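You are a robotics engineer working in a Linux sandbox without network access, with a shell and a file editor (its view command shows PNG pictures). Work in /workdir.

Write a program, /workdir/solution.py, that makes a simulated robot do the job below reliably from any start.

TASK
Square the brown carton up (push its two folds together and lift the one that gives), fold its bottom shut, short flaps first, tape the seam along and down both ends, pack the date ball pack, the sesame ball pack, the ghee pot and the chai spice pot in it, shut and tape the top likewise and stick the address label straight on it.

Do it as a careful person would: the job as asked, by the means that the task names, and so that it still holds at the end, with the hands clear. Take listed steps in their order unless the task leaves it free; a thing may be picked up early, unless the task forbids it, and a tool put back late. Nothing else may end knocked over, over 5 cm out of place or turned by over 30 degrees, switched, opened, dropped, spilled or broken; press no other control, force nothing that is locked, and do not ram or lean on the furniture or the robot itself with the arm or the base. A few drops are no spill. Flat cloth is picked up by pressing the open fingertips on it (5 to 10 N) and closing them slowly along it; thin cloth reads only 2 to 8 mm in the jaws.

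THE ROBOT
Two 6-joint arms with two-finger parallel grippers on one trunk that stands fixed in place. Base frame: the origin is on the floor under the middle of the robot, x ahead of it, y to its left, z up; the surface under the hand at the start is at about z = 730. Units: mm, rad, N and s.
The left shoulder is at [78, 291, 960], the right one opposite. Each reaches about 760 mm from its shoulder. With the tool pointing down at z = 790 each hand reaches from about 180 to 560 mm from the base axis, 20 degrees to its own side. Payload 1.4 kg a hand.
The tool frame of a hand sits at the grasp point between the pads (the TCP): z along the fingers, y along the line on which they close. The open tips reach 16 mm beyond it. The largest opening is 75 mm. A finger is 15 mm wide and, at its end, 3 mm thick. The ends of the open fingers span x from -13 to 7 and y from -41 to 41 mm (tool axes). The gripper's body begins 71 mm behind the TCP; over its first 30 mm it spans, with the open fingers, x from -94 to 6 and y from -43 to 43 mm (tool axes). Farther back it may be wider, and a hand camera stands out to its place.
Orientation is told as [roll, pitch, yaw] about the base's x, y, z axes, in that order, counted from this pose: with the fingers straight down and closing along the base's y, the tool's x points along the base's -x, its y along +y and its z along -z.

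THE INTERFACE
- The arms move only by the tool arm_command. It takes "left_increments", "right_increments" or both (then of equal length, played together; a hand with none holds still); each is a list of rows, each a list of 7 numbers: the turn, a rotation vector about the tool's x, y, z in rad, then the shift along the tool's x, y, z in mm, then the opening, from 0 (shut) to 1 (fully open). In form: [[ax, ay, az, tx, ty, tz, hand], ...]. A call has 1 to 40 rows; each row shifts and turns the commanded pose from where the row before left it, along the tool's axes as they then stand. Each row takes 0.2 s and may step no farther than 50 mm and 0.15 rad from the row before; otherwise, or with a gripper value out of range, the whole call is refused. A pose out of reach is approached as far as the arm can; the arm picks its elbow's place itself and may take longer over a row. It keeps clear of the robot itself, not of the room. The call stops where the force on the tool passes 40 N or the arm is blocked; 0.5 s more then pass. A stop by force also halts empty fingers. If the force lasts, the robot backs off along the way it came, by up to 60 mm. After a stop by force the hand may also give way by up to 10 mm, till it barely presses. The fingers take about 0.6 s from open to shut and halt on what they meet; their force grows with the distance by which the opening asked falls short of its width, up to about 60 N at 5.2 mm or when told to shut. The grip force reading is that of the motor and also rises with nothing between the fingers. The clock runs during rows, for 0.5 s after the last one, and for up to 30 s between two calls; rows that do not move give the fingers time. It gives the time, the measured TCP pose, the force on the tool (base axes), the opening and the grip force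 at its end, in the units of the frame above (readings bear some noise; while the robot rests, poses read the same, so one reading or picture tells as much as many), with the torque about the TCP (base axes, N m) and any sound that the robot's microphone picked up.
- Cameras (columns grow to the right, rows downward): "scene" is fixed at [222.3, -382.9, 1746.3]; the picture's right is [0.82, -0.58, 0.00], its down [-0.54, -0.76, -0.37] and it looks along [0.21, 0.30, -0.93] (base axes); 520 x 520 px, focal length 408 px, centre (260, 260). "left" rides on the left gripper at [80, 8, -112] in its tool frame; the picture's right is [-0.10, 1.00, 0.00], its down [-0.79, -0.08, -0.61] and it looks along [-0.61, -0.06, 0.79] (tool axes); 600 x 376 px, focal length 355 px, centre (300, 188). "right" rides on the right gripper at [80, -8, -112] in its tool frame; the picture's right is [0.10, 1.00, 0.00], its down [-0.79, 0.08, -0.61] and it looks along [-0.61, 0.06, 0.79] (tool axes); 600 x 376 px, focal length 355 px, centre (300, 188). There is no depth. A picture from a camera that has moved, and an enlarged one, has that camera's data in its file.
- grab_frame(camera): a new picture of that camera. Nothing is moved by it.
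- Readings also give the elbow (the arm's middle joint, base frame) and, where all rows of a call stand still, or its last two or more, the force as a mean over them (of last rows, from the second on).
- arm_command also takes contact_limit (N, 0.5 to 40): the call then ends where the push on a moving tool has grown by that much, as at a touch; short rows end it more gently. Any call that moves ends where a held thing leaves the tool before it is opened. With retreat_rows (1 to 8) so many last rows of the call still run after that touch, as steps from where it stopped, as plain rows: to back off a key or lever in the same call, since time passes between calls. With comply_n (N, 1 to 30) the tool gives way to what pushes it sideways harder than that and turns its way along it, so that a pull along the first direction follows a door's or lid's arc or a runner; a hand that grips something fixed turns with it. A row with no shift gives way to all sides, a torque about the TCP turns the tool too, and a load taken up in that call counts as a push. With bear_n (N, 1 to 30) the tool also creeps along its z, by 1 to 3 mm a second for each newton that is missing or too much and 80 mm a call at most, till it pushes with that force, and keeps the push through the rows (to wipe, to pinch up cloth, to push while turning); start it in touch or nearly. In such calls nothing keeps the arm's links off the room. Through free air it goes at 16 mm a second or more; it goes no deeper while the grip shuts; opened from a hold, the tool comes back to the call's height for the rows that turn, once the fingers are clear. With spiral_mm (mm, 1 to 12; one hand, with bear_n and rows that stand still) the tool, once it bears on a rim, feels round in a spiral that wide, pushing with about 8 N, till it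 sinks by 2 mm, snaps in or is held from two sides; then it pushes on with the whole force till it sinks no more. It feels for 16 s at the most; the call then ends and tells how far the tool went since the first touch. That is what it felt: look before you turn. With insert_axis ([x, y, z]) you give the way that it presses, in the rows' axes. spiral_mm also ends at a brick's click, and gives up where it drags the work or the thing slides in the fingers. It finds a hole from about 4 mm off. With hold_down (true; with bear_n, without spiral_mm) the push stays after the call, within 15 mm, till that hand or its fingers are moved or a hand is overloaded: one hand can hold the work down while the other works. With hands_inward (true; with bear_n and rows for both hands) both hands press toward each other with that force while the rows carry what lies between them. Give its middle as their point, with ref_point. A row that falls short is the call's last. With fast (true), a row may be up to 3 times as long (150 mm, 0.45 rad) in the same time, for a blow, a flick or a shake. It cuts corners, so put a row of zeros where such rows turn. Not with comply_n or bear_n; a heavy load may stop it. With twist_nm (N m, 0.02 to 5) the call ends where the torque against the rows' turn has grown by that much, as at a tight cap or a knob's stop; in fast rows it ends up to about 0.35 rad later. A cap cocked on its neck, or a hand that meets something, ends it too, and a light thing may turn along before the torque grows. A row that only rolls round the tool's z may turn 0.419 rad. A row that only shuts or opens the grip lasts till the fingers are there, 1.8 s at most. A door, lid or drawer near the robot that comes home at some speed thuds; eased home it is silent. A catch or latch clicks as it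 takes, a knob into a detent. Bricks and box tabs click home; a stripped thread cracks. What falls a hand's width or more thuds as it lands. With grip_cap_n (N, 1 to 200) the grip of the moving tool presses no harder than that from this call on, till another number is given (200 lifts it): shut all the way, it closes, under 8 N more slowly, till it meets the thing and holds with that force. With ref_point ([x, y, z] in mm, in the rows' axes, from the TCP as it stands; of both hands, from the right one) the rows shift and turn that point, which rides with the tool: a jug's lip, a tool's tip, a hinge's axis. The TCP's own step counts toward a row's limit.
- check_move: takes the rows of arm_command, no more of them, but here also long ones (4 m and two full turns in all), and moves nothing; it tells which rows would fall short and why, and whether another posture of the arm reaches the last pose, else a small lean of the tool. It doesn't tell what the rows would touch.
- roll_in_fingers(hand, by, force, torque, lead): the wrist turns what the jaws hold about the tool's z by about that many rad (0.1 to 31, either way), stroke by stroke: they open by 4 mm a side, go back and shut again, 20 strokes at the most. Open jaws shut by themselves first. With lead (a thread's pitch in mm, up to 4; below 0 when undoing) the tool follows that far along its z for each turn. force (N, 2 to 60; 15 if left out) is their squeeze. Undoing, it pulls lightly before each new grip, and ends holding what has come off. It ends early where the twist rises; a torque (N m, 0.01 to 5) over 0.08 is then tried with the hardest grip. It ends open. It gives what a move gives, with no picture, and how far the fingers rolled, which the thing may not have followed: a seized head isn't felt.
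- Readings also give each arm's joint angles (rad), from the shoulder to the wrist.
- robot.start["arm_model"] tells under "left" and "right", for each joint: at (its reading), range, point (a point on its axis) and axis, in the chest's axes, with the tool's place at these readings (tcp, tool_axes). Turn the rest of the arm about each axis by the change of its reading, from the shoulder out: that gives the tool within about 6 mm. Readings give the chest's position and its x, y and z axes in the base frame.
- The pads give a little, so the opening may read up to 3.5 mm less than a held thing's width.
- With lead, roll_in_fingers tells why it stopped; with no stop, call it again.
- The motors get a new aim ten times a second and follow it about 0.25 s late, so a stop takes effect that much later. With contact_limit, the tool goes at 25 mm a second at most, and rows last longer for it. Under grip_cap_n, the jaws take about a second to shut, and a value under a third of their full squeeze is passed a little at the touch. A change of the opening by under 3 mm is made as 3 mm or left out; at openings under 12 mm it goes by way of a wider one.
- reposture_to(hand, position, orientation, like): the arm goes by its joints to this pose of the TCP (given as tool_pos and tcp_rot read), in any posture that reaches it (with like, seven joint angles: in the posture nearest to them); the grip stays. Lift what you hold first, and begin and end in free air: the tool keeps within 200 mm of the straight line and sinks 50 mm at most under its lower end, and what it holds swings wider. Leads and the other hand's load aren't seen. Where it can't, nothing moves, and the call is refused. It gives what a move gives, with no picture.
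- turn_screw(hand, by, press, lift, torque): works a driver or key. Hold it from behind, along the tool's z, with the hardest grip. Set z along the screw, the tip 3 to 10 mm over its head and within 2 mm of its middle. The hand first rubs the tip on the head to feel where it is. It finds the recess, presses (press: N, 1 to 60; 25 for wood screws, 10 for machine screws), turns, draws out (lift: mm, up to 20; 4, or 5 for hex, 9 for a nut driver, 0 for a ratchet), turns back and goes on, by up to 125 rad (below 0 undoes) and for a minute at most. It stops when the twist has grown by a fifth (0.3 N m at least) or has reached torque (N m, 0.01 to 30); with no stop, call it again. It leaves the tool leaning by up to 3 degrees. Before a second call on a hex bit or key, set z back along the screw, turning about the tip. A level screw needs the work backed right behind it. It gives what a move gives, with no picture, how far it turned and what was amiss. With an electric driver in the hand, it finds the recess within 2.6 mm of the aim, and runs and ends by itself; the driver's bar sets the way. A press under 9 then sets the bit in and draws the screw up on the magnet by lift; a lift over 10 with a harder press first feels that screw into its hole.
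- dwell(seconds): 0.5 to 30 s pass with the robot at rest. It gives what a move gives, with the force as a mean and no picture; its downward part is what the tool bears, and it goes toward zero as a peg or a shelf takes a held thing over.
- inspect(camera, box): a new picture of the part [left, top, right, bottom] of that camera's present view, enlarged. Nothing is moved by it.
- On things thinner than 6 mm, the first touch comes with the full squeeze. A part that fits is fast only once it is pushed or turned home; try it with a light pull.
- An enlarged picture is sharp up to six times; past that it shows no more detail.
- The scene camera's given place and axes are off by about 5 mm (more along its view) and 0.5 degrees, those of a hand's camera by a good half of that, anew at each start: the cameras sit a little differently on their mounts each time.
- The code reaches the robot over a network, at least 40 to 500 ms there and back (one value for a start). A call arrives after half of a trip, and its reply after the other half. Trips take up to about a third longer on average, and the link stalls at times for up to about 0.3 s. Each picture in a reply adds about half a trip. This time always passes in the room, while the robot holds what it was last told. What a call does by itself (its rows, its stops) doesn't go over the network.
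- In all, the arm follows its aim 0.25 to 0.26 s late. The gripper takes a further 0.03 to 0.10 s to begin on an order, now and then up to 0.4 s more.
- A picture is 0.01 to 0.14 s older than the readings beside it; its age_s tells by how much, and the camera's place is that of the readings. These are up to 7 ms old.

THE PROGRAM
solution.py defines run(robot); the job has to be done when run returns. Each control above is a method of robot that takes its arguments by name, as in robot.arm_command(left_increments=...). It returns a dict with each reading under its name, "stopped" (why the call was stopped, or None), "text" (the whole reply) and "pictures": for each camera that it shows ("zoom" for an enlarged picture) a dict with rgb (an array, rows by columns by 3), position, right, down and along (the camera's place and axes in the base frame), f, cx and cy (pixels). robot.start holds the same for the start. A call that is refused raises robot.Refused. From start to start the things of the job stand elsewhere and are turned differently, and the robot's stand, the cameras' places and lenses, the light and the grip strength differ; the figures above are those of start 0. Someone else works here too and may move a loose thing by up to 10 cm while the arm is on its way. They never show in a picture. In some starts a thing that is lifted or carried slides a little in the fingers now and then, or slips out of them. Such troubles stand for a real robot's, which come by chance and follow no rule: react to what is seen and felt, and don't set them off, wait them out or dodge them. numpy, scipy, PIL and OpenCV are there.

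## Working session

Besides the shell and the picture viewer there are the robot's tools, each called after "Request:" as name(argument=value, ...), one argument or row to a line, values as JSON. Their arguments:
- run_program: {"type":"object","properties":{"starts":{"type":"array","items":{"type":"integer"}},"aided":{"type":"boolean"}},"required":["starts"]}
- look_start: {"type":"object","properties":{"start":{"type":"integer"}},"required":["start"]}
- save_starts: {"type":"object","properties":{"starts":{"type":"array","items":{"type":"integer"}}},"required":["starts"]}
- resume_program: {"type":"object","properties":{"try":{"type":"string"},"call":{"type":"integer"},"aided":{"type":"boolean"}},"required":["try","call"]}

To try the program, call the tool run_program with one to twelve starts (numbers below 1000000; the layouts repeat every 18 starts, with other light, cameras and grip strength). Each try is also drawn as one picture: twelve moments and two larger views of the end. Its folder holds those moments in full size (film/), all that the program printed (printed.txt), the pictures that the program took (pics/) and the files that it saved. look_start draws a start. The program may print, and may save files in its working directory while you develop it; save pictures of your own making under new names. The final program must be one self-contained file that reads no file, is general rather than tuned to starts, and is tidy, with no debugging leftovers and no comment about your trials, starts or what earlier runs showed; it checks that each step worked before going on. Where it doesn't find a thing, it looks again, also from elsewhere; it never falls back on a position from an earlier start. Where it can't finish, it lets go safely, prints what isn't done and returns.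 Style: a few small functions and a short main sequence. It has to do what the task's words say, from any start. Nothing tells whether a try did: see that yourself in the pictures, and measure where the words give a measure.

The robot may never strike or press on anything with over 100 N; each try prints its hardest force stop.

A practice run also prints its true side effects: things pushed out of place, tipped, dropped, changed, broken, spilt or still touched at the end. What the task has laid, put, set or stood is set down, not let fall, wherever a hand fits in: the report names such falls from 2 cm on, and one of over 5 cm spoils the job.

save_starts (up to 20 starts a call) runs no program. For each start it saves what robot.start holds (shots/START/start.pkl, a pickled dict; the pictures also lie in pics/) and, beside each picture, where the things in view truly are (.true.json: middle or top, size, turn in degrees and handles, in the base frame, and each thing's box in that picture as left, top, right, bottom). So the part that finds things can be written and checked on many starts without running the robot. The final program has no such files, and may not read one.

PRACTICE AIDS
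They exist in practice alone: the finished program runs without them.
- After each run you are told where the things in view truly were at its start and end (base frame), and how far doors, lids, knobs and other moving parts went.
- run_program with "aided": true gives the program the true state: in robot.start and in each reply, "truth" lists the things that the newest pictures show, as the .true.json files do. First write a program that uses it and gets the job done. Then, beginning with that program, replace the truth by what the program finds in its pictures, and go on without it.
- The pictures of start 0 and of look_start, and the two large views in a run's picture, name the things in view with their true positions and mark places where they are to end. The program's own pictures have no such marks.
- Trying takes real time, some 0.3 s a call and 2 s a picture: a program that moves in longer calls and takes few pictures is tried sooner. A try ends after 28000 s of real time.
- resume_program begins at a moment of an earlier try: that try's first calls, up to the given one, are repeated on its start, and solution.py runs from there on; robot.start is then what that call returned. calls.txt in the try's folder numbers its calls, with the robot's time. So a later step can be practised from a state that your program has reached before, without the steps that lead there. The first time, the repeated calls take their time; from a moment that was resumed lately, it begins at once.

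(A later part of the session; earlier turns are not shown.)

```bash
cd /workdir; cat src/a_core.py src/d_bot.py src/k_main.py src/z_dev.py
```

```text
"""Square up, tape, pack, seal and label a carton with two arms. Units: mm, N, degrees unless noted."""
import functools
import itertools
import re

import cv2
import numpy as np
from scipy.optimize import least_squares
from scipy.sparse.csgraph import dijkstra
from scipy.spatial.distance import cdist
from scipy.spatial.transform import Rotation


class Failed(Exception):
    """A step did not work out."""


# ---------------------------------------------------------------- geometry

EX, EY, EZ = np.eye(3)
DOWN = np.diag([-1., 1., -1.])
norm = np.linalg.norm


def dot(a, b):
    return (a * b).sum(-1)


def unit(v):
    return v / norm(v, axis=-1, keepdims=True)


def rot(vector):
    return Rotation.from_rotvec(vector).as_matrix()


def rotvec(R):
    return Rotation.from_matrix(R).as_rotvec()


def Rx(angle):
    return rot(np.multiply.outer(np.radians(angle), EX))


def Ry(angle):
    return rot(np.multiply.outer(np.radians(angle), EY))


def Rz(angle):
    return rot(np.multiply.outer(np.radians(angle), EZ))


def arc(angle, a, b):
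    """The direction that lies `angle` from a toward b."""
    return np.cos(np.radians(angle)) * a + np.sin(np.radians(angle)) * b


def heading(v):
    return np.degrees(np.arctan2(v[1], v[0]))


def frame(x, z):
    return np.column_stack([x, np.cross(z, x), z])


def grid(*values):
    """Every combination, as one array for each list of values."""
    return np.array(list(itertools.product(*values)), float).T


def box(centre, size, R=np.eye(3)):
    return np.array(centre, float), np.array(size, float) / 2, R


def camera_axes(picture):
    return np.column_stack([picture['right'], picture['down'], picture['along']])


def gaps(balls, boxes, others=()):
    """Distance of each ball (x, y, z, radius) from the nearest box or other ball."""
    points = balls[..., :3].reshape(-1, 3).T.astype(np.float32)
    best = np.full(points.shape[1], 500, np.float32)
    for centre, half, R in boxes:
        out = abs(np.float32(R.T) @ points - np.float32(centre @ R)[:, None]) - np.float32(half)[:, None]
        best = np.minimum(best, np.sqrt((np.maximum(out, 0) ** 2).sum(0)) + np.minimum(out.max(0), 0))
    for some in np.array_split(np.float32(others).reshape(-1, 4), 8) if len(others) else ():
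        squares = (points ** 2).sum(0) + (some[:, :3] ** 2).sum(1)[:, None] - 2 * some[:, :3] @ points
        best = np.minimum(best, (np.sqrt(abs(squares)) - some[:, 3:]).min(0, initial=500))
    return best.reshape(balls.shape[:-1]) - balls[..., 3]


# ---------------------------------------------------------------- arm model (joint angles in rad)

Q_LOW = np.array([-2.583, -1.535, .42, -1.535, .2, -2.059])
Q_HIGH = np.array([3.019, 2.059, 2.85, 1.535, 2.94, 2.059])
STIFFNESS = np.array([80, 80, 80, 10, 10, 10.])          # N m / rad of the joint servos
FRICTION = np.array([.4, .6, .6, .08, .05, .04])         # N m
FLEX = np.radians([.04, .04, .02, .4, .7, .7])           # per N m, unseen by the encoders
BACKLASH = np.radians([0, 0, 0, .15, .15, 0])
TIP = np.array([-3, 0, 16.])


def shoulder(side):
    return np.array([60, 300 * side, 960.])


def chain(side, q):
    """Tool position and axes, and each joint's point and axis."""
    q0, q1, q2, q3, q4, q5 = np.degrees(np.moveaxis(q, -1, 0))[..., None]
    out = arc(-side * q0, EX, EY)
    across, up = np.cross(EZ, out), EZ + 0 * out
    fore, hand, swing = q1 + q2 - 90, q1 + q2 + q3 - 90, side * (q4 - 90)
    base = shoulder(side) + 0 * out
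    elbow = base + 20 * out + 264 * arc(q1, up, out)
    wrist = elbow + 245 * arc(fore, out, -up) + 60 * arc(fore, up, out)
    ahead, above = arc(hand, out, -up), arc(hand, up, out)
    knuckle = wrist + 74 * ahead
    z = arc(swing, ahead, across)
    y = arc(-side * q5, arc(swing, across, -ahead), above)
    x = np.cross(y, z)
    return (knuckle + 166.3 * z + 44 * x, np.stack([x, y, z], -1),
            np.stack([base, base + 20 * out, elbow, wrist, knuckle, knuckle], -2),
            np.stack([-side * up, across, across, across, side * above, -side * z], -2))


def solve(side, p, R):
    """Joint angles for tool poses."""
    x, z = R[..., 0], R[..., 2]
    knuckle = p - 166.3 * z - 44 * x - shoulder(side)
    out = unit(knuckle * [1, 1, 0])
    pitch = np.arctan2(-z[..., 2], dot(z, out))
    r, h = dot(knuckle, out) - 20 - 74 * np.cos(pitch), knuckle[..., 2] + 74 * np.sin(pitch)
    span = np.hypot(r, h)
    q1 = np.arctan2(r, h) - np.arccos(np.clip((264 ** 2 + span ** 2 - 245 ** 2 - 60 ** 2) / (528 * span), -1, 1))
    fore = np.arctan2(264 * np.cos(q1) - h, r - 264 * np.sin(q1)) + np.arctan2(60, 245)
    level = -arc(np.degrees(pitch)[..., None], EZ, out)
    return np.stack([-side * np.arctan2(out[..., 1], out[..., 0]), q1, fore - q1 + np.pi / 2, pitch - fore,
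                     np.pi / 2 + side * np.arcsin(np.clip(dot(z, np.cross(EZ, out)), -1, 1)),
                     -side * np.arctan2(dot(np.cross(level, x), z), dot(level, x))], -1)


def torques(links, force, at):
    """Joint torques of a force that acts at a point of the tool."""
    p, R, points, axes = links
    return dot(np.cross((p + R @ at)[..., None, :] - points, np.asarray(force)[..., None, :]), axes) / 1000


def own_weight(links):
    _, R, points, axes = links
    middles = [*np.moveaxis(points[..., 1:, :] + points[..., [2, 3, 4, 5, 5], :], -2, 0) / 2]
    middles[4] = middles[4] + 80 * R[..., 2]
    return sum(dot(np.cross(c[..., None, :] - points, -9.81e-3 * mass * EZ), axes) * (np.arange(6) <= k + 1)
               for k, (mass, c) in enumerate(zip((1.2, 1., .45, .4, .7), middles)))


def hand_balls(opening):
    """The gripper and its camera as balls in the tool frame."""
    finger = ((14, 2, -11), (6, 3, -19), (-4, 4, -28), (-16, 5, -39), (-30, 7, -52), (-46, 9, -72), (-60, 11, -94))
    return np.array([(x, s * (opening / 2 + r), z, r) for z, r, back in finger for s in (1, -1)
                     for x in np.linspace(5 - r, back + r, 2 - back // 36)]
                    + [(x, y, -85, 17) for x in (-80, -56, -32, -8) for y in (-29, 0, 29)]
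                    + [(-44, 0, -120, 36), (-44, 0, -150, 36), (88, 0, -120, 22)]
                    + [(x, 0, -125, 9) for x in (5, 25, 45, 62)], float)


def link_balls(side, q):
    _, _, points, axes = chain(side, q)
    shares = ((1, .25), (1, .6), (2, 0), (2, .25), (2, .5), (2, .75), (3, 0), (3, .5), (4, 0))
    motor = points[..., 4, :] + 30 * side * axes[..., 4, :]
    centres = np.stack([(1 - k) * points[..., i, :] + k * points[..., i + 1, :] for i, k in shares] + [motor], -2)
    return np.concatenate([centres, np.full(centres.shape[:-1] + (1,), 44.)], -1)


class Arm:
    """One arm. `goal` is the true pose wanted of its working `point`, which is to push with `force`."""

    def __init__(self, hand, reply):
        self.hand, self.side = hand, 1 if hand == 'left' else -1
        self.errors = np.zeros(17)                       # joint offsets, base shift and tilt, camera shift and turn
        self.point, self.grip = TIP, 1.
        self.mass, self.centre, self.held = 0, np.zeros(3), np.zeros((0, 4))
        self.read(reply)
        self.restart()
        (p, R), picture = self.reading, reply['pictures'][hand]
        self.mount = (picture['position'] - p) @ R, R.T @ camera_axes(picture)

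    def read(self, reply):
        self.q = np.delete(reply[self.hand + '_joint angles'], 2)
        self.reading = (np.array(reply[self.hand + '_tool_pos'], float),
                        Rotation.from_euler('xyz', reply[self.hand + '_tcp_rot']).as_matrix() @ DOWN)
        self.opening = reply[self.hand + '_opening']

    def restart(self):
        """Go on from where the arm stands, as the robot does after a stop."""
        self.command, self.force, self.trim = self.reading, np.zeros(3), np.zeros(6)
        self.goal = self.pose()

    def strain(self, links, force):
        return torques(links, -9.81 * self.mass * EZ, self.centre) - torques(links, force, self.point)

    def bend(self, q, force):
        links = chain(self.side, q)
        load = own_weight(links) + self.strain(links, force)
        return self.errors[:6] + FLEX * load + BACKLASH * np.tanh(load / .1)

    def tool(self, q=None):
        """The true tool pose at these joint readings."""
        q = self.q if q is None else q
        p, R = chain(self.side, q + self.bend(q, self.force))[:2]
        tilt, base = rot([*self.errors[9:11], 0]), shoulder(self.side)
        return (p - base) @ tilt.T + base + self.errors[6:9], tilt @ R

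    def camera(self, tcp, R):
        return tcp + R @ (self.mount[0] + self.errors[11:14]), R @ rot(self.errors[14:]) @ self.mount[1]

    def pose(self):
        p, R = self.tool()
        return p + R @ self.point, R

    def correct(self, bear=np.zeros(3)):
        """Trim the command by what the point misses of its goal, except the way it bears on something."""
        miss = self.goal[0] - self.pose()[0]
        rest = (miss @ bear) * bear
        self.trim = self.trim + .7 * (self.motors(self.goal[0] - rest, self.goal[1], self.force)[0] - self.q)
        return norm(miss - rest)

    def use(self, point):
        """Work with another point of the tool."""
        p, R = self.goal
        self.goal, self.point = (p + R @ (np.array(point) - self.point), R), np.array(point, float)

    def motors(self, p, R, force):
        """Joint readings at a true pose of the working point, and the command that holds it there."""
        tilt, base = rot([*self.errors[9:11], 0]), shoulder(self.side)
        q = solve(self.side, (p - R @ self.point - base - self.errors[6:9]) @ tilt + base, tilt.T @ R)
        seen = q - self.bend(q, force)
        return seen, seen - self.strain(chain(self.side, q), force) / STIFFNESS

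    def aim(self, p, R, force):
        command = self.motors(p, R, force)[1] + self.trim
        return chain(self.side, np.clip(command, Q_LOW + .004, Q_HIGH - .004))[:2]

    def effort(self, *ways):
        """The servos' torques beyond the load, and those of a newton along each of these ways; in units of joint friction."""
        links = chain(self.side, self.q)
        torque = STIFFNESS * (solve(self.side, *self.command) - self.q) + self.strain(links, np.zeros(3))
        return np.column_stack([torque, *(torques(links, way, self.point) for way in ways)]) / FRICTION[:, None]

    def felt(self):
        """The force that the working point exerts."""
        effort = self.effort(EX, EY, EZ)
        return np.linalg.lstsq(effort[:, 1:], effort[:, 0], rcond=None)[0]

    def margin(self, p, R, force=np.zeros(3)):
        """How far (rad) poses are from the arm's limits."""
        both = np.stack(self.motors(p, R, force))
        knuckle = p - R @ (self.point + [44, 0, 166.3]) - shoulder(self.side)
        return np.minimum(np.minimum(both - Q_LOW, Q_HIGH - both).min((0, -1)), norm(knuckle[..., :2], axis=-1) / 200 - .6)

    def shape(self, grip=None):
        return np.vstack([hand_balls(75 * (self.grip if grip is None else grip)), self.held])

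    def balls(self, p, R, grip=None):
        """The arm with its load, at poses of the working point."""
        shape, tcp = self.shape(grip), p - R @ self.point
        hand = tcp[..., None, :] + shape[:, :3] @ np.swapaxes(R, -1, -2)
        hand = np.concatenate([hand, np.broadcast_to(shape[:, 3:], hand.shape[:-1] + (1,))], -1)
        return np.concatenate([hand, link_balls(self.side, solve(self.side, tcp, R))], -2)

    def room(self, p, R, force, grip=None):
        """The arm where it is, and where its command lies as it pushes; the robot guards the latter."""
        tcp, turn = chain(self.side, solve(self.side, p - R @ self.point, R) - np.subtract(*self.motors(p, R, force)))[:2]
        return np.concatenate([self.balls(p, R, grip), self.balls(tcp + turn @ self.point, turn, grip)], -2)

    def slack(self, R, p, boxes, force=np.zeros(3), others=(), grip=None, **_):
        """Clearance beyond a safety distance that shrinks to a touch at the working point."""
        reach = norm(self.shape(grip)[:, :3] - self.point, axis=1)
        wanted = np.append(np.clip(.2 * reach - 9, -9, 10), [15] * 10)
        slack = (gaps(self.balls(p, R, grip), boxes) - wanted).min(-1)
        return np.minimum(slack, gaps(self.room(p, R, force, grip), (), others).min(-1) - 22) if len(others) else slack


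# ---------------------------------------------------------------- planning

TURNS = np.array([Rz(way) @ Ry(-tilt) @ Rz(yaw - way) @ DOWN for tilt in range(0, 78, 7) for yaw in range(-180, 180, 15)
                  for way in np.linspace(0, 360, int(tilt * .55) + 1, endpoint=False)])


def risk(margin, slack):
    return 1000 * np.maximum(.02 - margin, 0) + 80 * np.maximum(.12 - margin, 0) + 3 * np.maximum(.3 - margin, 0) \
        + np.maximum(-slack, 0) + np.maximum(10 - slack, 0) / 10


def apart(A, B):
    """Angles (rad) between all rotations of two sets."""
    return np.arccos(np.clip((np.float32(A.reshape(-1, 9) @ B.reshape(-1, 9).T) - 1) / 2, -1, 1))


def orient(arm, ways, turns=TURNS, steady=3.):
    """Give each waypoint (p, force, grip, boxes, others) the tool axes that keep clear and within reach.

    A waypoint may bring its own `turns`, with a `p` and a `cost` for each. Returns the cost of the choice."""
    total, layers = None, []
    for way in ways:
        Rs, force = way.get('turns', turns), way.get('force', np.zeros(3))
        ps = np.broadcast_to(way['p'], (len(Rs), 3))
        margin, cost = arm.margin(ps, Rs, force), np.broadcast_to(way.get('cost', 0), len(Rs))
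        fit = np.argsort(-margin)[:max(20, (margin > .03).sum())]
        ps, Rs = ps[fit], Rs[fit]
        cost = cost[fit] + risk(margin[fit], arm.slack(**dict(way, p=ps, R=Rs)))
        cost = cost + norm(np.subtract(*arm.motors(ps, Rs, force)), axis=-1) * 3
        best = np.argsort(cost)[:900]
        ps, Rs, cost, links = ps[best], Rs[best], cost[best], None
        if layers:
            turn = apart(Rs, layers[-1][1])
            swerve = cdist(ps - way['p'].reshape(-1, 3).mean(0), layers[-1][0] - middle) / 100
            steps = total + steady * (turn + 4 * turn ** 2 + swerve + 4 * swerve ** 2)
            links, cost = steps.argmin(1), cost + steps.min(1)
        total, middle = cost, way['p'].reshape(-1, 3).mean(0)
        layers.append((ps, Rs, links))
    i = total.argmin()
    for way, (ps, Rs, links) in zip(ways[::-1], layers[::-1]):
        way['p'], way['R'], i = ps[i], Rs[i], None if links is None else links[i]
    return total.min()


def route(arm, p, R, boxes, others):
    """Waypoints to a pose, straight in joint space between detours that keep clear of everything."""
    poses = [arm.goal, (p, R)]
    for at, turn in poses[:2]:
        back, home = -turn[:, 2], unit((shoulder(arm.side) - at) * [1, 1, 0])
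        poses += [(at + d * v, turn) for d in (40, 90, 160) for v in (EZ, back, EZ + home, back + EZ)]
    poses += [(shoulder(arm.side) + Rz(way) @ [r, 0, z], Rz(way) @ Ry(-tilt) @ Rz(roll) @ DOWN)
              for way in range(-60, 61, 20) for r, z, tilt in ((330, 0, 20), (420, 130, 55)) for roll in (-70, 0, 70)]
< truncated lines 335-441 >
...       for berth in (25, 60, 100):
            if self.move({arm: route(arm, p, R, self.boxes(), self.other(arm) + [0, 0, 0, berth])}, 40):
                return
        raise Failed(f'the {arm.hand} arm is held up')

    def start(self, plans):
        """Bring each arm to the first of its waypoints."""
        for arm, (way, *_) in plans.items():
            self.travel(arm, way['p'], way['R'], way.get('grip'))
        self.settle(*plans)

    def park(self, *arms):
        """Swing outward, clear of the table and of the scene camera's view."""
        for arm in arms or self.arms:
            arm.use(TIP)
            turn = Rz(25 if arm.side > 0 else -112)
            p = shoulder(arm.side) + turn @ [245, 0, 10]
            if norm(p - arm.goal[0]) > 10:
                self.travel(arm, p, turn @ DOWN)

    def scene_camera(self, picture):
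        return picture['position'] + self.scene_error[:3], rot(self.scene_error[3:]) @ camera_axes(picture)

    def balls(self):
        return np.vstack([arm.balls(*arm.pose(), arm.opening / 75) for arm in self.arms])

    def hand_view(self, arm):
        picture = self.robot.grab_frame(camera=arm.hand)['pictures'][arm.hand]
        return View(picture, *arm.camera(*arm.tool()), self.gains[arm.hand], self.balls())

    def scene_view(self, points, around=0, covered=()):
        """The part of the scene camera's view that holds these points and so many mm around them."""
        whole = View(self.scene, *self.scene_camera(self.scene))
        pixels, size = whole.project(points), len(whole.free)
        side = np.clip(np.ptp(pixels, axis=0).max() + 2 * around * whole.scale(points.mean(0)), size / 6, size)
        corner = np.clip((pixels.min(0) + pixels.max(0) - side) / 2, 0, size - side)
        picture = self.robot.inspect(camera='scene', box=np.int32([*corner, *(corner + side)]).tolist())['pictures']['zoom']
        return View(picture, *self.scene_camera(picture), self.gains['scene'], self.balls(), covered)


def row_count(arm, end, step):
    p, R = arm.aim(*end)
    return int(max(norm(p - arm.command[0]) / step, norm(end[0] - arm.goal[0]) / step,
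                   norm(rotvec(arm.command[1].T @ R)) / .12)) + 1


def make_rows(arm, end, count):
    """Increments that take the arm evenly from its goal and force to new ones."""
    (p0, R0), f0, (p1, R1, f1) = arm.goal, arm.force, end
    aim = arm.aim(p0, R0, f0)
    shift, turn, rows = arm.command[0] - aim[0], rotvec(arm.command[1] @ aim[1].T), []
    for k in np.arange(1, count + 1) / count:
        p, R = arm.aim(p0 + k * (p1 - p0), R0 @ rot(k * rotvec(R0.T @ R1)), f0 + k * (f1 - f0))
        p, R = p + (1 - k) * shift, rot((1 - k) * turn) @ R
        last, axes = arm.command
        parts = int(max(norm(p - last) / 48, norm(rotvec(axes.T @ R)) / .145)) + 1
        part = rotvec(axes.T @ R) / parts
        rows += [[*part, *(axes @ rot(i * part)).T @ (p - last) / parts, arm.grip] for i in range(parts)]
        arm.command = p, R
    arm.goal, arm.force = (p1, R1), f1
    return np.array(rows).tolist()


# ---------------------------------------------------------------- the job

def relook(bot):
    bot.park()
    return locate(bot, bot.carton)


SHUT = [('fold the short flaps', fold_short_flaps), ('look', relook), ('fold the near flap', fold_near_flap), ('fold the far flap', fold_far_flap),
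        ('look', relook), ('straighten', straighten), ('tape', tape_seam), ('look', relook)]
STEPS = [('find the things', survey), ('turn gun', turn_gun), ('square the carton', square), ('choose', choose_station), ('lay ready', lay_ready),
         ('crease left', lambda bot: crease_short_flap(bot, bot.left)), ('crease right', lambda bot: crease_short_flap(bot, bot.right)),
         ('stand up', stand_up), *SHUT, ('turn over', turn_over), ('straighten', straighten),
         *((name, functools.partial(pack, name=name)) for name in GOODS[:2]), ('pull', pull_packs),
         *((name, functools.partial(pack, name=name)) for name in GOODS[2:]), *SHUT, ('gun back', return_gun), ('look', relook), ('label', stick_label)]


# ================================================================ development harness
import sys, types, pickle, time, traceback, glob, json
from PIL import Image
np.set_printoptions(precision=1, suppress=True, linewidth=200)
DRY, VERBOSE = False, 1
LOG = {'m': 9, 's': 999}
import builtins


def print(*a, loud=False):
    if DRY or loud: builtins.print(*a)
    if not DRY:
        with open('log.txt', 'a') as f: builtins.print(*a, file=f)


class Proxy:
    def __init__(s, robot):
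        s.robot, s.start, s.n, s.Refused, s.truth, s.last = robot, robot.start, 0, robot.Refused, robot.start.get('truth'), robot.start
        s.known = {t['name']: t for t in s.truth or []}

    def __getattr__(s, name):
        def call(**k):
            r = getattr(s.robot, name)(**k); s.n += 1
            if r.get('pictures'):
                s.truth = r.get('truth'); s.known.update({t['name']: t for t in s.truth or []})
            if name == 'arm_command':
                s.last = r
                for l in r['text'].split('\n'):
                    if l and not l.startswith(('clock', 'left_', 'right_', 'chest', 'left joints', 'right joints', 'stops so far')) and l.strip() != 'heard: rip':
                        print('  !!', s.n, l[:150])
            return r
        return call


def register():
    m = types.ModuleType('sol'); m.__dict__.update(globals()); sys.modules['sol'] = m
    mine = Bot.__module__
    for v in list(globals().values()):
        if isinstance(v, type) and v.__module__ == mine: v.__module__ = 'sol'


def keep(bot, k):
    d = {k: v for k, v in bot.__dict__.items() if k != 'robot'}
    pickle.dump((d, bot.robot.n, k), open(f'ck{k}.pkl', 'wb'))


def restore(robot, f):
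    bot = Bot.__new__(Bot); d, n, k = pickle.load(open('/workdir/runs/' + f, 'rb'))
    bot.__dict__.update(d); bot.robot = Proxy(robot); bot.robot.n = n
    return bot, k


def told(R):
    z = R[:, 2]; return f'tilt {np.degrees(np.arccos(-z[2])):.0f} az {heading(z):.0f} yaw {np.degrees(Rotation.from_matrix(R @ DOWN).as_euler("xyz")[2]):.0f}'


def show(bot, *arms, tag=''):
    for a in arms:
        p, R = a.pose(); print('   ', bot.robot.n, tag, a.hand[0], p, 'e', p - a.goal[0], np.degrees(rotvec(R @ a.goal[1].T)), 'F', a.felt(), 'o', a.opening)


def report(arm, ways):
    for w in ways:
        print('   ', arm.hand[0], w['p'], told(w['R']), f"m {arm.margin(w['p'], w['R'], w.get('force', np.zeros(3))):.2f} s {arm.slack(**w):.0f}")


def marked(bot, v):
    im = np.ascontiguousarray(v.picture['rgb']).copy()
    for a in bot.arms:
        tcp, R = a.tool()
        for s in (1, -1):
            P = tcp + np.array([(x, s * (a.opening / 2 + y), z) for x, y, z in ((5, 7, -8), (3, 3, 16), (-9, 3, 16), (-32, 7, -8))]) @ R.T
            if ((P - v.position) @ v.axes[:, 2]).min() > 20: cv2.polylines(im, [np.int32(v.project(P) * 16)], False, (0, 255, 255), 1, cv2.LINE_AA, 4)
    return im


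def peek(bot, name=None, P=None, size=520):
    if DRY: return
    P = np.array(P if P is not None else bot.carton.centre + 30 * EZ if 'carton' in bot.things else (450, -150, 800), float)
    v = View(bot.scene, *bot.scene_camera(bot.scene)); (x, y), k = v.project(P), size / 2 * v.scale(P)
    p = bot.robot.inspect(camera='scene', box=[int(max(0, x - k)), int(max(0, y - k)), int(min(520, x + k)), int(min(520, y + k))])['pictures']['zoom']
    if name: Image.fromarray(marked(bot, View(p, *bot.scene_camera(p)))).save(name + '.png')
    state(bot, name or '')


def handpic(bot, arm, name):
    if not DRY: Image.fromarray(marked(bot, bot.hand_view(arm))).save(name + '.png')


def true_carton(bot):
    c = bot.carton; T = {t['name'][13:]: t for t in bot.robot.truth or [] if t['name'].startswith('brown carton')}
    A, B, F = [], [], []
    for w, (kind, side) in dict(front=(1, -1), back=(1, 1), left=(0, -1), right=(0, 1)).items():
        for e, end in dict(bottom=-1, top=1).items():
            t = T.get(f'{w} {e} flap')
            if t: A.append(np.eye(3)[kind] * side * WALLS[kind] + end * HINGES[kind] * EZ); B.append(t['pivot']); F.append((A[-1], t['now']))
        t = T.get(f'{w} wall' if w != 'front' else '')
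        if t: A.append(np.eye(3)[kind] * side * WALLS[kind]); B.append(t['centre'])
    if len(A) < 4 or np.linalg.svd(np.array(A) - np.mean(A, 0))[1][1] < 20: return
    A, B = np.array(A), np.array(B); best = None
    for m in (1, -1):
        R, res = Rotation.align_vectors(B - B.mean(0), (A - A.mean(0)) * [m, 1, 1])
        res += .01 * norm(B.mean(0) - R.apply(A.mean(0) * [m, 1, 1]) - c.centre)
        if best is None or res < best[0] - 1e-6: best = res, R.as_matrix(), m
    res, R, m = best; centre = B.mean(0) - R @ (A.mean(0) * [m, 1, 1])
    S = np.diag(np.sign(np.diag(R.T @ c.axes))); S[1, 1] = S[0, 0] * S[2, 2]; angles = {}
    for a, now in F:
        v = S @ (a * [m, 1, 1]); kind = int(v[1] != 0); angles[int(np.sign(v[2])), kind, int(np.sign(v[kind]))] = now
    return centre, R @ S, angles, T.get('left wall', T.get('right wall', {})).get('now')


def state(bot, tag=''):
    if DRY or not bot.robot.truth or 'carton' not in bot.things: return
    if not isinstance(bot.carton, Carton):
        print('  T', bot.robot.n, tag, [(t['name'][13:17], t.get('now', (t.get('centre'), t.get('yaw')))) for t in bot.robot.truth if t['name'] in ('brown carton', 'brown carton left wall')]); return
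    x = true_carton(bot)
    if not x: return
    centre, R, A, wall = x; c = bot.carton
    f = lambda e: ' '.join(f'{A[e, k, s]:.0f}' if (e, k, s) in A else '?' for k in (0, 1) for s in (1, -1))
    o = f'  T {bot.robot.n} {tag} c{np.round(centre).astype(int)} d{np.round((centre - c.centre) @ Rz(c.pose[3])).astype(int)} r{np.round(np.degrees(rotvec(R @ c.axes.T))).astype(int)} w{wall} up[{f(1)}] dn[{f(-1)}]'
    for t in bot.robot.truth:
        if t['name'].endswith(('pack', 'pot', 'address label')) and 'centre' in t:
            p = (np.array(t['centre']) - centre) @ R
            if abs(p[0]) < 130 and abs(p[1]) < 90 and abs(p[2]) < 100:
                o += f"\n       {t['name'][:5]} {np.round(p).astype(int)} y{round((t['yaw'] - heading(R[:, 0]) + 45) % 90 - 45)} t{t['tilt']}"
    print(o)


def wrap(name, owner=None):
    def deco(f):
        old = getattr(owner, name) if owner else globals()[name]
        new = functools.wraps(old)(lambda *a, **k: f(old, *a, **k))
        setattr(owner, name, new) if owner else globals().__setitem__(name, new)
    return deco


@wrap('glance')
def _(old, bot, thing, arms=(), reach=110, turn=None):
    if DRY: return [None]
    before = thing.pose; r = old(bot, thing, arms, reach, turn)
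    o = f'  see {bot.robot.n} {thing.name[:6]} sure {LOG["sure"]:.1f} {np.round(LOG["pose"]).astype(int)} moved {np.round(LOG["pose"] - before).astype(int)}'
    t = [t for t in bot.robot.known.values() if t['name'] in (thing.name, 'address ' + thing.name, 'order ' + thing.name) and 'centre' in t]
    if t and thing.name != 'leaflet': o += f" true-seen {np.round(t[0]['centre'] - LOG['pose'][:3]).astype(int)} {(t[0]['yaw'] - LOG['pose'][3] + 45) % 90 - 45:.0f}"
    if VERBOSE > 0 or not r: print(o + ('' if r else ' NOT FOUND'))
    if thing.name == 'carton' and VERBOSE > 0: state(bot)
    return r


@wrap('fit')
def _(old, views, thing, reach, turn):
    LOG['pose'], LOG['sure'] = r = old(views, thing, reach, turn)
    if not DRY:
        LOG['k'] = LOG.get('k', 0) + 1; tiles = []
        for v in views:
            im = np.ascontiguousarray(v.picture['rgb']).copy(); im[v.free == 0] //= 2
            for corners, _ in thing.faces:
                P = corners @ Rz(r[0][3]).T + r[0][:3]
                if ((P - v.position) @ v.axes[:, 2]).min() > 20: cv2.polylines(im, [np.int32(v.project(P) * 16)], True, (0, 255, 0), 1, cv2.LINE_AA, 4)
            tiles.append(cv2.resize(im, (int(im.shape[1] * 400 / im.shape[0]), 400), interpolation=cv2.INTER_AREA))
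        Image.fromarray(np.hstack(tiles)).save(f"fit{LOG['n']().robot.n}.jpg", quality=88)
    return r


@wrap('adjust')
def _(old, bot, prints, matches):
    r = old(bot, prints, matches); print('  cal', [len(m) for m in matches.values()], f'rms {r:.2f}')
    for a in bot.arms: print('     ', np.degrees(a.errors[:6]), a.errors[6:9], np.degrees(a.errors[9:11]))
    return r


@wrap('move', Bot)
def _(old, bot, plans, *a, **k):
    for arm, ways in plans.items():
        for w in ways:
            if 'R' in w and 'p' in w:
                m = float(arm.margin(w['p'], w['R'], w.get('force', arm.force) * np.ones(3)))
                if m < LOG['m']: LOG['m'], LOG['mw'] = m, arm.hand[0] + str(np.round(w['p']).astype(int))
                if 'boxes' in w:
                    s = float(arm.slack(**dict(w, force=w.get('force', arm.force) * np.ones(3))))
                    if s < LOG['s']: LOG['s'], LOG['sw'] = s, arm.hand[0] + str(np.round(w['p']).astype(int))
    r = old(bot, plans, *a, **k)
    if VERBOSE > 1: show(bot, *plans)
    return r


@wrap('route')
def _(old, arm, p, R, boxes, others):
    ways = old(arm, p, R, boxes, others); at, turn = (np.array([w[k] for w in ways]) for k in 'pR'); balls = arm.balls(at, turn)
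    g = np.minimum(gaps(balls, boxes).min(-1), gaps(balls, (), others).min(-1) + 25)[:-1]
    if len(g) and g.min() < LOG.get('g', 999): LOG['g'], LOG['gw'] = g.min(), arm.hand[0] + str(np.round(at[g.argmin()]).astype(int))
    return ways


def steps(robot, first=0, last=99, ck=None, pics=True, before=None):
    register()
    bot, first = restore(robot, ck) if ck else (Bot(Proxy(robot)), first)
    LOG['n'] = lambda: bot
    if before: before(bot)
    for k, (name, step) in list(enumerate(STEPS))[first:last + 1]:
        keep(bot, k); LOG.update(m=9, s=999, g=999, mw='', sw='', gw=''); t, n = time.process_time(), bot.robot.n
        try:
            step(bot); ok = True
        except Failed as e:
            print('  FAILED', e, [f'{f.name}:{f.lineno}' for f in traceback.extract_tb(e.__traceback__) if f.name not in ('<lambda>', '_')][1:], 'step', k, loud=True); ok = False
            show(bot, *bot.arms)
        except Exception:
            print(traceback.format_exc()[-700:], loud=True); ok = False
        flag = '<<<' if LOG['m'] < .03 or LOG['s'] < -6 or LOG['g'] < 3 else ''
        if VERBOSE >= 0 or flag or not ok:
            print(f"#{k} {name} @{n} t{bot.robot.last.get('clock', 0):.0f} cpu {time.process_time() - t:.0f} m {LOG['m']:.2f}{LOG['mw'] * int(LOG['m'] < .06)} s {LOG['s']:.0f}{LOG['sw'] * int(LOG['s'] < 0)} g {LOG['g']:.0f}{LOG['gw'] * int(LOG['g'] < 10)} {flag}",
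                  *([f'rips {bot.heard.count("rip")} snaps {bot.heard.count("snap")}'] if 'tape' in name else []))
        if (pics and name not in ('look', 'choose', 'straighten')) or not ok: peek(bot, f's{k}')
        if not ok: break
    else:
        keep(bot, k + 1); print('END', k + 1, '@', bot.robot.n, loud=True)
    return bot
```

```bash
cd /workdir; sed -n 333,354p src/a_core.py; sed -n 1,88p src/d_bot.py
```

```text
    poses += [(shoulder(arm.side) + Rz(way) @ [r, 0, z], Rz(way) @ Ry(-tilt) @ Rz(roll) @ DOWN)
              for way in range(-60, 61, 20) for r, z, tilt in ((330, 0, 20), (420, 130, 55)) for roll in (-70, 0, 70)]
    at, turn = map(np.array, zip(*poses))
    nodes = solve(arm.side, at - turn @ arm.point, turn)[(arm.margin(at, turn) > .03) | (np.arange(len(at)) < 2)]
    length = norm((nodes[:, None] - nodes) * [500, 400, 300, 250, 200, 130], axis=-1)
    cost, legs = length + 40, {}
    for _ in range(250):
        before, path = dijkstra(cost, indices=0, return_predecessors=True)[1], [1]
        while path[0]:
            path.insert(0, before[path[0]])
        unknown = [leg for leg in zip(path, path[1:]) if leg not in legs]
        for i, j in unknown:
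            tcp, turn = chain(arm.side, np.linspace(nodes[i], nodes[j], int(length[i, j] / 14) + 2)[1:])[:2]
            at = tcp + turn @ arm.point
            balls = arm.balls(at, turn)
            gap = np.minimum(gaps(balls, boxes).min(-1), gaps(balls, (), others).min(-1))
            cost[i, j] += (np.maximum(28 - gap, 0) ** 2 / 6 + 300 * np.maximum(5 - gap, 0)
                           + 3000 * np.maximum(-arm.margin(at, turn), 0)).sum()
            legs[i, j] = [dict(p=a, R=b) for a, b in zip(at[::-3], turn[::-3])][::-1]
        if not unknown:
            break
    return [way for leg in zip(path, path[1:]) for way in legs[leg]]


# ---------------------------------------------------------------- motion

class Bot:
    """Both arms, the cameras, and what is known of the room."""

    def __init__(self, robot):
        self.robot, self.scene, self.scene_error = robot, robot.start['pictures']['scene'], np.zeros(6)
        self.arms = self.left, self.right = Arm('left', robot.start), Arm('right', robot.start)
        self.room = {'table': box((500, 0, TABLE - 100), (900, 2000, 200)), 'stand': box((0, 0, 790), (320, 920, 200)),
                     'wall': box((500, 640, 1000), (1500, 200, 1000))}
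        self.gains = {camera: white_balance(picture) for camera, picture in robot.start['pictures'].items()}
        self.things, self.heard = {}, []

    @property
    def carton(self):
        return self.things['carton']

    def boxes(self, *but):
        return [b for name, b in self.room.items() if name not in but] \
            + [b for name, thing in self.things.items() if name not in but for b in thing.boxes()]

    def other(self, arm):
        other = self.right if arm is self.left else self.left
        return other.room(*other.goal, other.force)

    def move(self, plans, step=25, **options):
        """Play waypoints (p, R, force, grip; what is left out stays) on one or both arms. False if stopped."""
        rows = {arm: [] for arm in plans}
        for ways in zip(*plans.values()):
            ends = [(way.get('p', arm.goal[0]), way.get('R', arm.goal[1]), way.get('force', arm.force) * np.ones(3))
                    for arm, way in zip(plans, ways)]
            count = max(row_count(arm, end, step) for arm, end in zip(plans, ends))
            for arm, way, end in zip(plans, ways, ends):
                arm.grip = way.get('grip', arm.grip)
                rows[arm] += make_rows(arm, end, count)
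        for i in range(0, len(rows[arm]), 40):
            reply = self.robot.arm_command(**{arm.hand + '_increments': rows[arm][i:i + 40] for arm in plans}, **options)
            self.heard += re.findall(r'\b(rip|snap|thud)\b', reply['text'])
            for arm in self.arms:
                arm.read(reply)
            if reply['stopped'] or 'out of reach' in reply['text']:
                for arm in plans:
                    arm.restart()
                return False
        return True

    def go(self, arm, step=25, **way):
        return self.move({arm: [way]}, step)

    def jaws(self, arm, opening, force=200):
        """Open or shut, and wait till the fingers stand still."""
        for _ in range(6):
            before = arm.opening
            self.move({arm: [dict(grip=opening / 75), {}]}, grip_cap_n=force)
            if abs(arm.opening - before) < .6:
                break

    def settle(self, *arms, times=2):
        """Work off what the soft joints lag behind their goal."""
        for _ in range(times):
            for arm in arms:
                arm.correct()
            self.move({arm: [{}] for arm in arms})

    def follow(self, plans, within=3.5, step=8):
        """Go through waypoints one at a time, making up for the load."""
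        for ways in zip(*plans.values()):
            for _ in range(4):
                moved = self.move({arm: [way] for arm, way in zip(plans, ways)}, step)
                lag = max([arm.correct(way.get('bear', np.zeros(3))) for arm, way in zip(plans, ways)]) if moved else np.inf
                if lag < within:
                    break
            if lag > 20:
                raise Failed('a hand is held up')

    def relax(self, *arms):
        for arm in arms:
            arm.trim = np.zeros(6)
        self.move({arm: [dict(force=0)] for arm in arms}, 12)

    def travel(self, arm, p, R, grip=None):
        """Go through free air, around everything known."""
        arm.trim, arm.force = np.zeros(6), np.zeros(3)
        arm.grip = arm.grip if grip is None else grip
        for berth in (25, 60, 100):
            if self.move({arm: route(arm, p, R, self.boxes(), self.other(arm) + [0, 0, 0, berth])}, 40):
```

```bash
cd /workdir; cat src/b_see.py src/c_things.py
```

```text
# ---------------------------------------------------------------- fitting shapes to pictures

TINTS = dict(wood=(114, 83, 57), white=(107, 101, 98), cream=(108, 100, 82), purple=(91, 50, 59), orange=(122, 62, 17),
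             green=(53, 96, 51), red=(128, 40, 32), slate=(62, 66, 72))


def shares(rgb):
    rgb = np.float32(rgb) + 1
    return rgb / rgb.sum(-1, keepdims=True)


def blur(image, sigma):
    return cv2.GaussianBlur(image, (0, 0), sigma)


def white_balance(picture):
    """The gains that give the table top its own colour."""
    view = View(picture, picture['position'], camera_axes(picture))
    colours = shares(view.sample(picture['rgb'], grid(range(300, 700, 8), range(-500, 500, 8), [TABLE]).T[None])[0])
    colours = colours[colours[:, 0] - colours[:, 2] > .13]
    return shares(TINTS['wood']) / np.median(colours, 0) if len(colours) > 50 else 1


class View:
    """A picture with its camera's true place. What the arms' balls and these boxes cover is left out."""

    def __init__(self, picture, position, axes, gain=1, balls=np.zeros((0, 4)), boxes=()):
        self.picture, self.position, self.axes, self.f, self.gain = picture, position, axes, picture['f'], gain
        self.middle = np.array([picture['cx'], picture['cy']]) - .5
        self.free, self.blurred = np.ones(picture['rgb'].shape[:2], np.uint8), {}
        for corners, _ in solid_faces(boxes):
            cv2.fillConvexPoly(self.free, np.int32(self.project(corners)), 0)
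        for (u, v), depth, r in zip(self.project(balls[:, :3]), (balls[:, :3] - position) @ axes[:, 2], balls[:, 3]):
            if depth > 1.4 * r:
                cv2.circle(self.free, (int(u), int(v)), int(self.f * (r + 2) / depth), 0, -1)

    def project(self, points):
        local = (points - self.position) @ self.axes
        return self.middle + self.f * local[..., :2] / np.maximum(local[..., 2:], 1)

    def scale(self, point):
        """Pixels to the mm."""
        return self.f / max((point - self.position) @ self.axes[:, 2], 80)

    def sample(self, image, points):
        pixels = np.float32(self.project(points))
        return cv2.remap(image, pixels[..., 0], pixels[..., 1], cv2.INTER_CUBIC)

    def evidence(self):
        """Maps of edges in eight directions, then of each tint."""
        rgb = np.float32(self.picture['rgb'])
        y, x = np.mgrid[-7:8, -7:8]
        slopes = []
        for angle in np.arange(8) * 22.5:
            along, across = arc(angle, x, y), arc(angle, y, -x)
            kernel = across * np.exp(-across ** 2 / 2 - along ** 2 / 14)
            slopes.append(norm(cv2.filter2D(np.log(rgb + 8), -1, kernel / (kernel * across).sum()), axis=-1))
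        busy = .012 + 2 * blur(np.max(slopes, 0), 3)
        edges = [np.clip((slopes[k] - slopes[k - 4]) / busy, 0, .7) - .08 for k in range(8)]
        colour, tints = shares(blur(rgb, .8) * self.gain) - 1 / 3, []
        for tint in shares(list(TINTS.values())) - 1 / 3:
            depth = np.clip(colour @ tint / (tint @ tint), 1, 1.35)         # colours deepen in shadow
            tints.append(np.exp(-((colour - depth[..., None] * tint) ** 2).sum(-1) / .004) - .1)
        return [layer * self.free for layer in edges + tints]

    def evidence_at(self, points, ways, layers, sigma):
        """The evidence for edges that run these ways through the points, or for a tint (layers from 8 on)."""
        if sigma not in self.blurred:
            self.blurred[sigma] = np.pad([blur(layer, sigma) for layer in self.evidence], ((0, 0), (1, 1), (1, 1)))
        maps, pixels = self.blurred[sigma], self.project(points)
        du, dv = np.moveaxis(self.project(points + ways) - pixels, -1, 0)
        layers = np.where(layers < 8, np.rint(np.arctan2(dv, du) * 8 / np.pi).astype(int) % 8, layers)
        u, v = np.moveaxis(np.clip(np.rint(pixels) + 1, 0, np.array(maps.shape[:0:-1]) - 1).astype(int), -1, 0)
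        return maps[layers, v, u]


def rectangle(centre, a, b):
    return np.array([centre + i * np.array(a) + j * np.array(b) for i, j in ((1, 1), (1, -1), (-1, -1), (-1, 1))], float)


def disc(centre, radius):
    return centre + radius * Rz(np.arange(0, 360, 20.))[:, :, 0]


def solid_faces(boxes, tint=None):
    sides = [(centre, (R * half).T) for centre, half, R in boxes]
    return [(rectangle(centre + s * side[k], side[k - 1], side[k - 2]), tint) for centre, side in sides for k in range(3) for s in (1, -1)]


def samples(faces, spacing):
    """Points on the faces' edges with their directions, and points on tinted faces; with the map to look each up in."""
    found = []
    for corners, tint in faces:
        middle = corners.mean(0)
        for a, b in zip(corners, np.roll(corners, 1, 0)):
            count = int(norm(b - a) / spacing) + 1
            for i in range(count):
                p = a + (i + .5) / count * (b - a)
                found.append([*p, *unit(b - a), 0])
                if tint:
                    found.append([*(middle + (.85, .6, .75, .35)[len(found) // 2 % 4] * (p - middle)), *EX, 8 + list(TINTS).index(tint)])
    found = np.array(found)
    return found[:, :3], found[:, 3:6], found[:, 6].astype(int)


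def visible(points, eye, boxes):
    free = np.ones(len(points), bool)
    for centre, half, R in boxes:
        start, ray = (points - centre) @ R, unit(eye - points) @ R + 1e-9
        ends = (np.array([[-1], [1]])[..., None] * np.maximum(half - 1.5, .2) - start) / ray
        free &= np.maximum(ends.min(0).max(1), 4) > ends.max(0).min(1)
    return free


def placed(boxes, pose):
    turn = Rz(pose[3])
    return [(pose[:3] + turn @ centre, half, turn @ R) for centre, half, R in boxes]


class Judge:
    """Scores poses (x, y, z, yaw) of a shape, by those of its samples that the views show at a pose nearby."""

    def __init__(self, views, faces, solids, pose, step):
        size = np.ptp(np.vstack([corners for corners, _ in faces]), axis=0).max()
        points, ways, layers = samples(faces, min(size / 5, 3 + 2.5 * step))
        at, self.parts = points @ Rz(pose[3]).T + pose[:3], []
        for view in views:
            seen = visible(at, view.position, placed(solids, pose))
            sigma = 2 ** np.rint(np.log2(max(.45 * step * view.scale(pose[:3]), .5)))
            self.parts.append((view, points[seen], ways[seen], layers[seen], sigma))

    def evidence(self, poses):
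        turns = Rz(poses[:, 3]).transpose(0, 2, 1)
        return np.hstack([view.evidence_at(points @ turns + poses[:, None, :3], ways @ turns, layers, sigma)
                          for view, points, ways, layers, sigma in self.parts])

    def scores(self, poses):
        return np.concatenate([self.evidence(some).sum(1) for some in np.array_split(poses, len(poses) // 1500 + 1)])

    def sureness(self, pose):
        """Over 1 where both the edges and the tints are found well enough."""
        found, layers = self.evidence(pose[None])[0], np.concatenate([part[3] for part in self.parts])
        shown = np.concatenate([view.sample(view.free, points[None] @ Rz(pose[3]).T + pose[:3])[0] for view, points, *_ in self.parts])
        return min(found[kind].sum() / max(shown[kind].sum(), .45 * kind.sum() / len(self.parts)) / enough
                   for kind, enough in ((layers < 8, .12), (layers >= 8, .2)) if kind.any())


def fit(views, thing, reach, turn):
    """A thing's best pose within reach (x and y) and turn of where it is thought to be, and how sure that is."""
    radius = max(norm(corners[:, :2], axis=1).max() for corners, _ in thing.faces)
    stride = np.array([1, 1, 0, min(57 / radius, turn)])
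    step = first = 4 if np.max(reach) < 30 else 8 if np.max(reach) < 200 else 12
    spans = np.ceil([*np.broadcast_to(reach, 2), 0, turn] / np.maximum(stride * step, 1e-9))
    best, moves = thing.pose[None], grid(*(np.arange(-n, n + 1) for n in spans)).T
    while step > .4:
        judge = Judge(views, thing.faces, thing.solids, best[0], step)
        for _ in range(1 if step == first else 3):
            poses = np.unique((best[:, None] + moves * stride * step).reshape(-1, 4).round(2), axis=0)
            best = poses[np.argsort(-judge.scores(poses))[:int(8 * min(step, 5) ** 2)]]
        moves, step = grid((-1, 0, 1), (-1, 0, 1), (0,), (-1, 0, 1)).T, step / 2
    return best[0], judge.sureness(best[0])


# ---------------------------------------------------------------- the things

TABLE = 730
WALLS = (112, 76.5)          # from the carton's middle to its end walls and to its long walls
HINGES = (48, 52)            # and to the creases of its short and its long flaps
FLAP = 74
SHORT, LONG = 0, 1
HALF_HEIGHT = 54             # of the shut carton


class Thing:
    """A loose thing: the boxes that it fills and the faces that it is known by, in its own frame."""

    def __init__(self, name, z, solids, faces, turn=30, mass=0, heavy=(0, 0, 0)):
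        self.name, self.solids, self.faces, self.turn = name, solids, faces, turn
        self.pose, self.mass, self.heavy = np.array([500, -130, z, 0.]), mass, np.array(heavy, float)

    @property
    def centre(self):
        return self.pose[:3]

    @property
    def axes(self):
        return Rz(self.pose[3])

    @property
    def size(self):
        return 2 * self.solids[0][1]

    def boxes(self):
        return placed(self.solids, self.pose)

    def corners(self):
        return np.vstack([corners for corners, _ in self.faces]) @ Rz(self.pose[3]).T + self.centre

    def balls(self):
        found = []
        for centre, half, _ in self.solids:
            r = min(*half, 18)
            found += [(*(centre + p), r + 2) for p in grid(*(np.linspace(r - h, h - r, int((h - r) / 15 + 1.9)) for h in half)).T]
        return np.array(found)


class Carton(Thing):
    """The squared carton. Its axes run along it, across it and toward the end that is being shut."""

    def __init__(self, pose, stance):
        self.name, self.turn, self.pose, self.stance = 'carton', 30, np.array(pose, float), stance
        self.angles = {(end, kind, side): 0. for end in (1, -1) for kind in (SHORT, LONG) for side in (1, -1)}

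    @property
    def axes(self):
        return Rz(self.pose[3]) @ self.stance

    @property
    def solids(self):
        return self.plates()

    @property
    def faces(self):
        return [plate_face(plate) for plate in self.solids]

    def at(self, *local):
        return self.centre + self.axes @ np.array(local, float)

    def flap(self, kind, side, angle, end=1, axes=None):
        """From the middle to a flap's crease, the way the flap points, and its outward normal."""
        axes = self.axes if axes is None else axes
        out, up = side * axes[:, kind], end * axes[:, 2]
        return WALLS[kind] * out + HINGES[kind] * up, arc(angle, up, -out), arc(angle, out, up)

    def plate(self, end, kind, side, angle):
        crease, along, normal = self.flap(kind, side, angle, end, self.stance)
        return box(crease + FLAP / 2 * along, (FLAP, (146, 218)[kind], 4), frame(along, normal))

    def plates(self, angles=()):
        walls = [box(side * WALLS[kind] * self.stance[:, kind], (2 * HINGES[kind], 2 * WALLS[1 - kind], 4),
                     frame(self.stance[:, 2], self.stance[:, kind])) for kind in (SHORT, LONG) for side in (1, -1)]
        return walls + [self.plate(*flap, angle) for flap, angle in {**self.angles, **dict(angles)}.items()]

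    def boxes(self, angles=()):
        return placed(self.plates(angles), self.pose)


def plate_face(plate):
    centre, half, R = plate
    return rectangle(centre, half[0] * R[:, 0], half[1] * R[:, 1]), None


def flat_carton():
    """Its x runs toward the top flaps, its y toward the fold that stays on the table."""
    faces = [(rectangle(0 * EZ, 125 * EX, 182.5 * EY), None), (rectangle(0 * EZ, 50 * EX, 186 * EY), None)]
    slots = [(rectangle((87.5 * side, 35, 0), 37 * EX, 3 * EY), None) for side in (1, -1)]
    return Thing('carton', TABLE + 10, [box((0, 0, -5), (249, 372, 10))], faces + 2 * slots, 40)


def ball_pack(name, tint):
    solids = [box((0, 0, 0), (135, 42, 38))]
    return Thing(name, TABLE + 31, solids, solid_faces(solids, tint) + [(rectangle(19 * EZ, 64.5 * EX, 18.5 * EY), None)], 90, .09)


def pot(name, tint, height, mass):
    return Thing(name, TABLE + 12 + height / 2, [box((0, 0, 0), (50, 50, height))], [(disc(height / 2 * EZ, 24), tint)], 0, mass)


def tape_gun():
    """Its x runs from the handle to the roller, its y toward the roll."""
    solids = [box((-90, -16.5, 2), (126, 21, 33)), box((35, 8, 0), (106, 106, 50)), box((112, -32, 0), (60, 40, 50))]
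    discs = [(disc((35.5, 8.5, 24), 55), None), (disc((35.5, 8.5, 24), 38), 'red'), (disc((141.5, -51, 25), 12), None)]
    return Thing('tape gun', TABLE + 29, solids, solid_faces(solids[:1], 'red') + discs, 50, .5, (20, 0, 0))


def address_label():
    """It lies on its feeder, and its end toward -x overhangs."""
    feeder, label = box((30.5, 0, -39), (109, 118, 72)), box((0, 0, -1), (114, 76, 2))
    return Thing('label', TABLE + 75, [feeder, label], solid_faces([feeder], 'slate') + [(rectangle(0 * EZ, 57 * EX, 38 * EY), 'white')], 45)


def leaflet():
    up, back = Ry(30)[:, 2], Ry(30)[:, 0]
    return Thing('leaflet', TABLE, [box(152 * up + 10 * back, (20, 420, 304), Ry(30))], [(rectangle(152 * up, 210 * EY, 152 * up), 'white')], 15)


def order_board():
    solids = [box((0, 0, 0), (170, 270, 12))]
    return Thing('board', TABLE + 6, solids, solid_faces(solids), 90)
```

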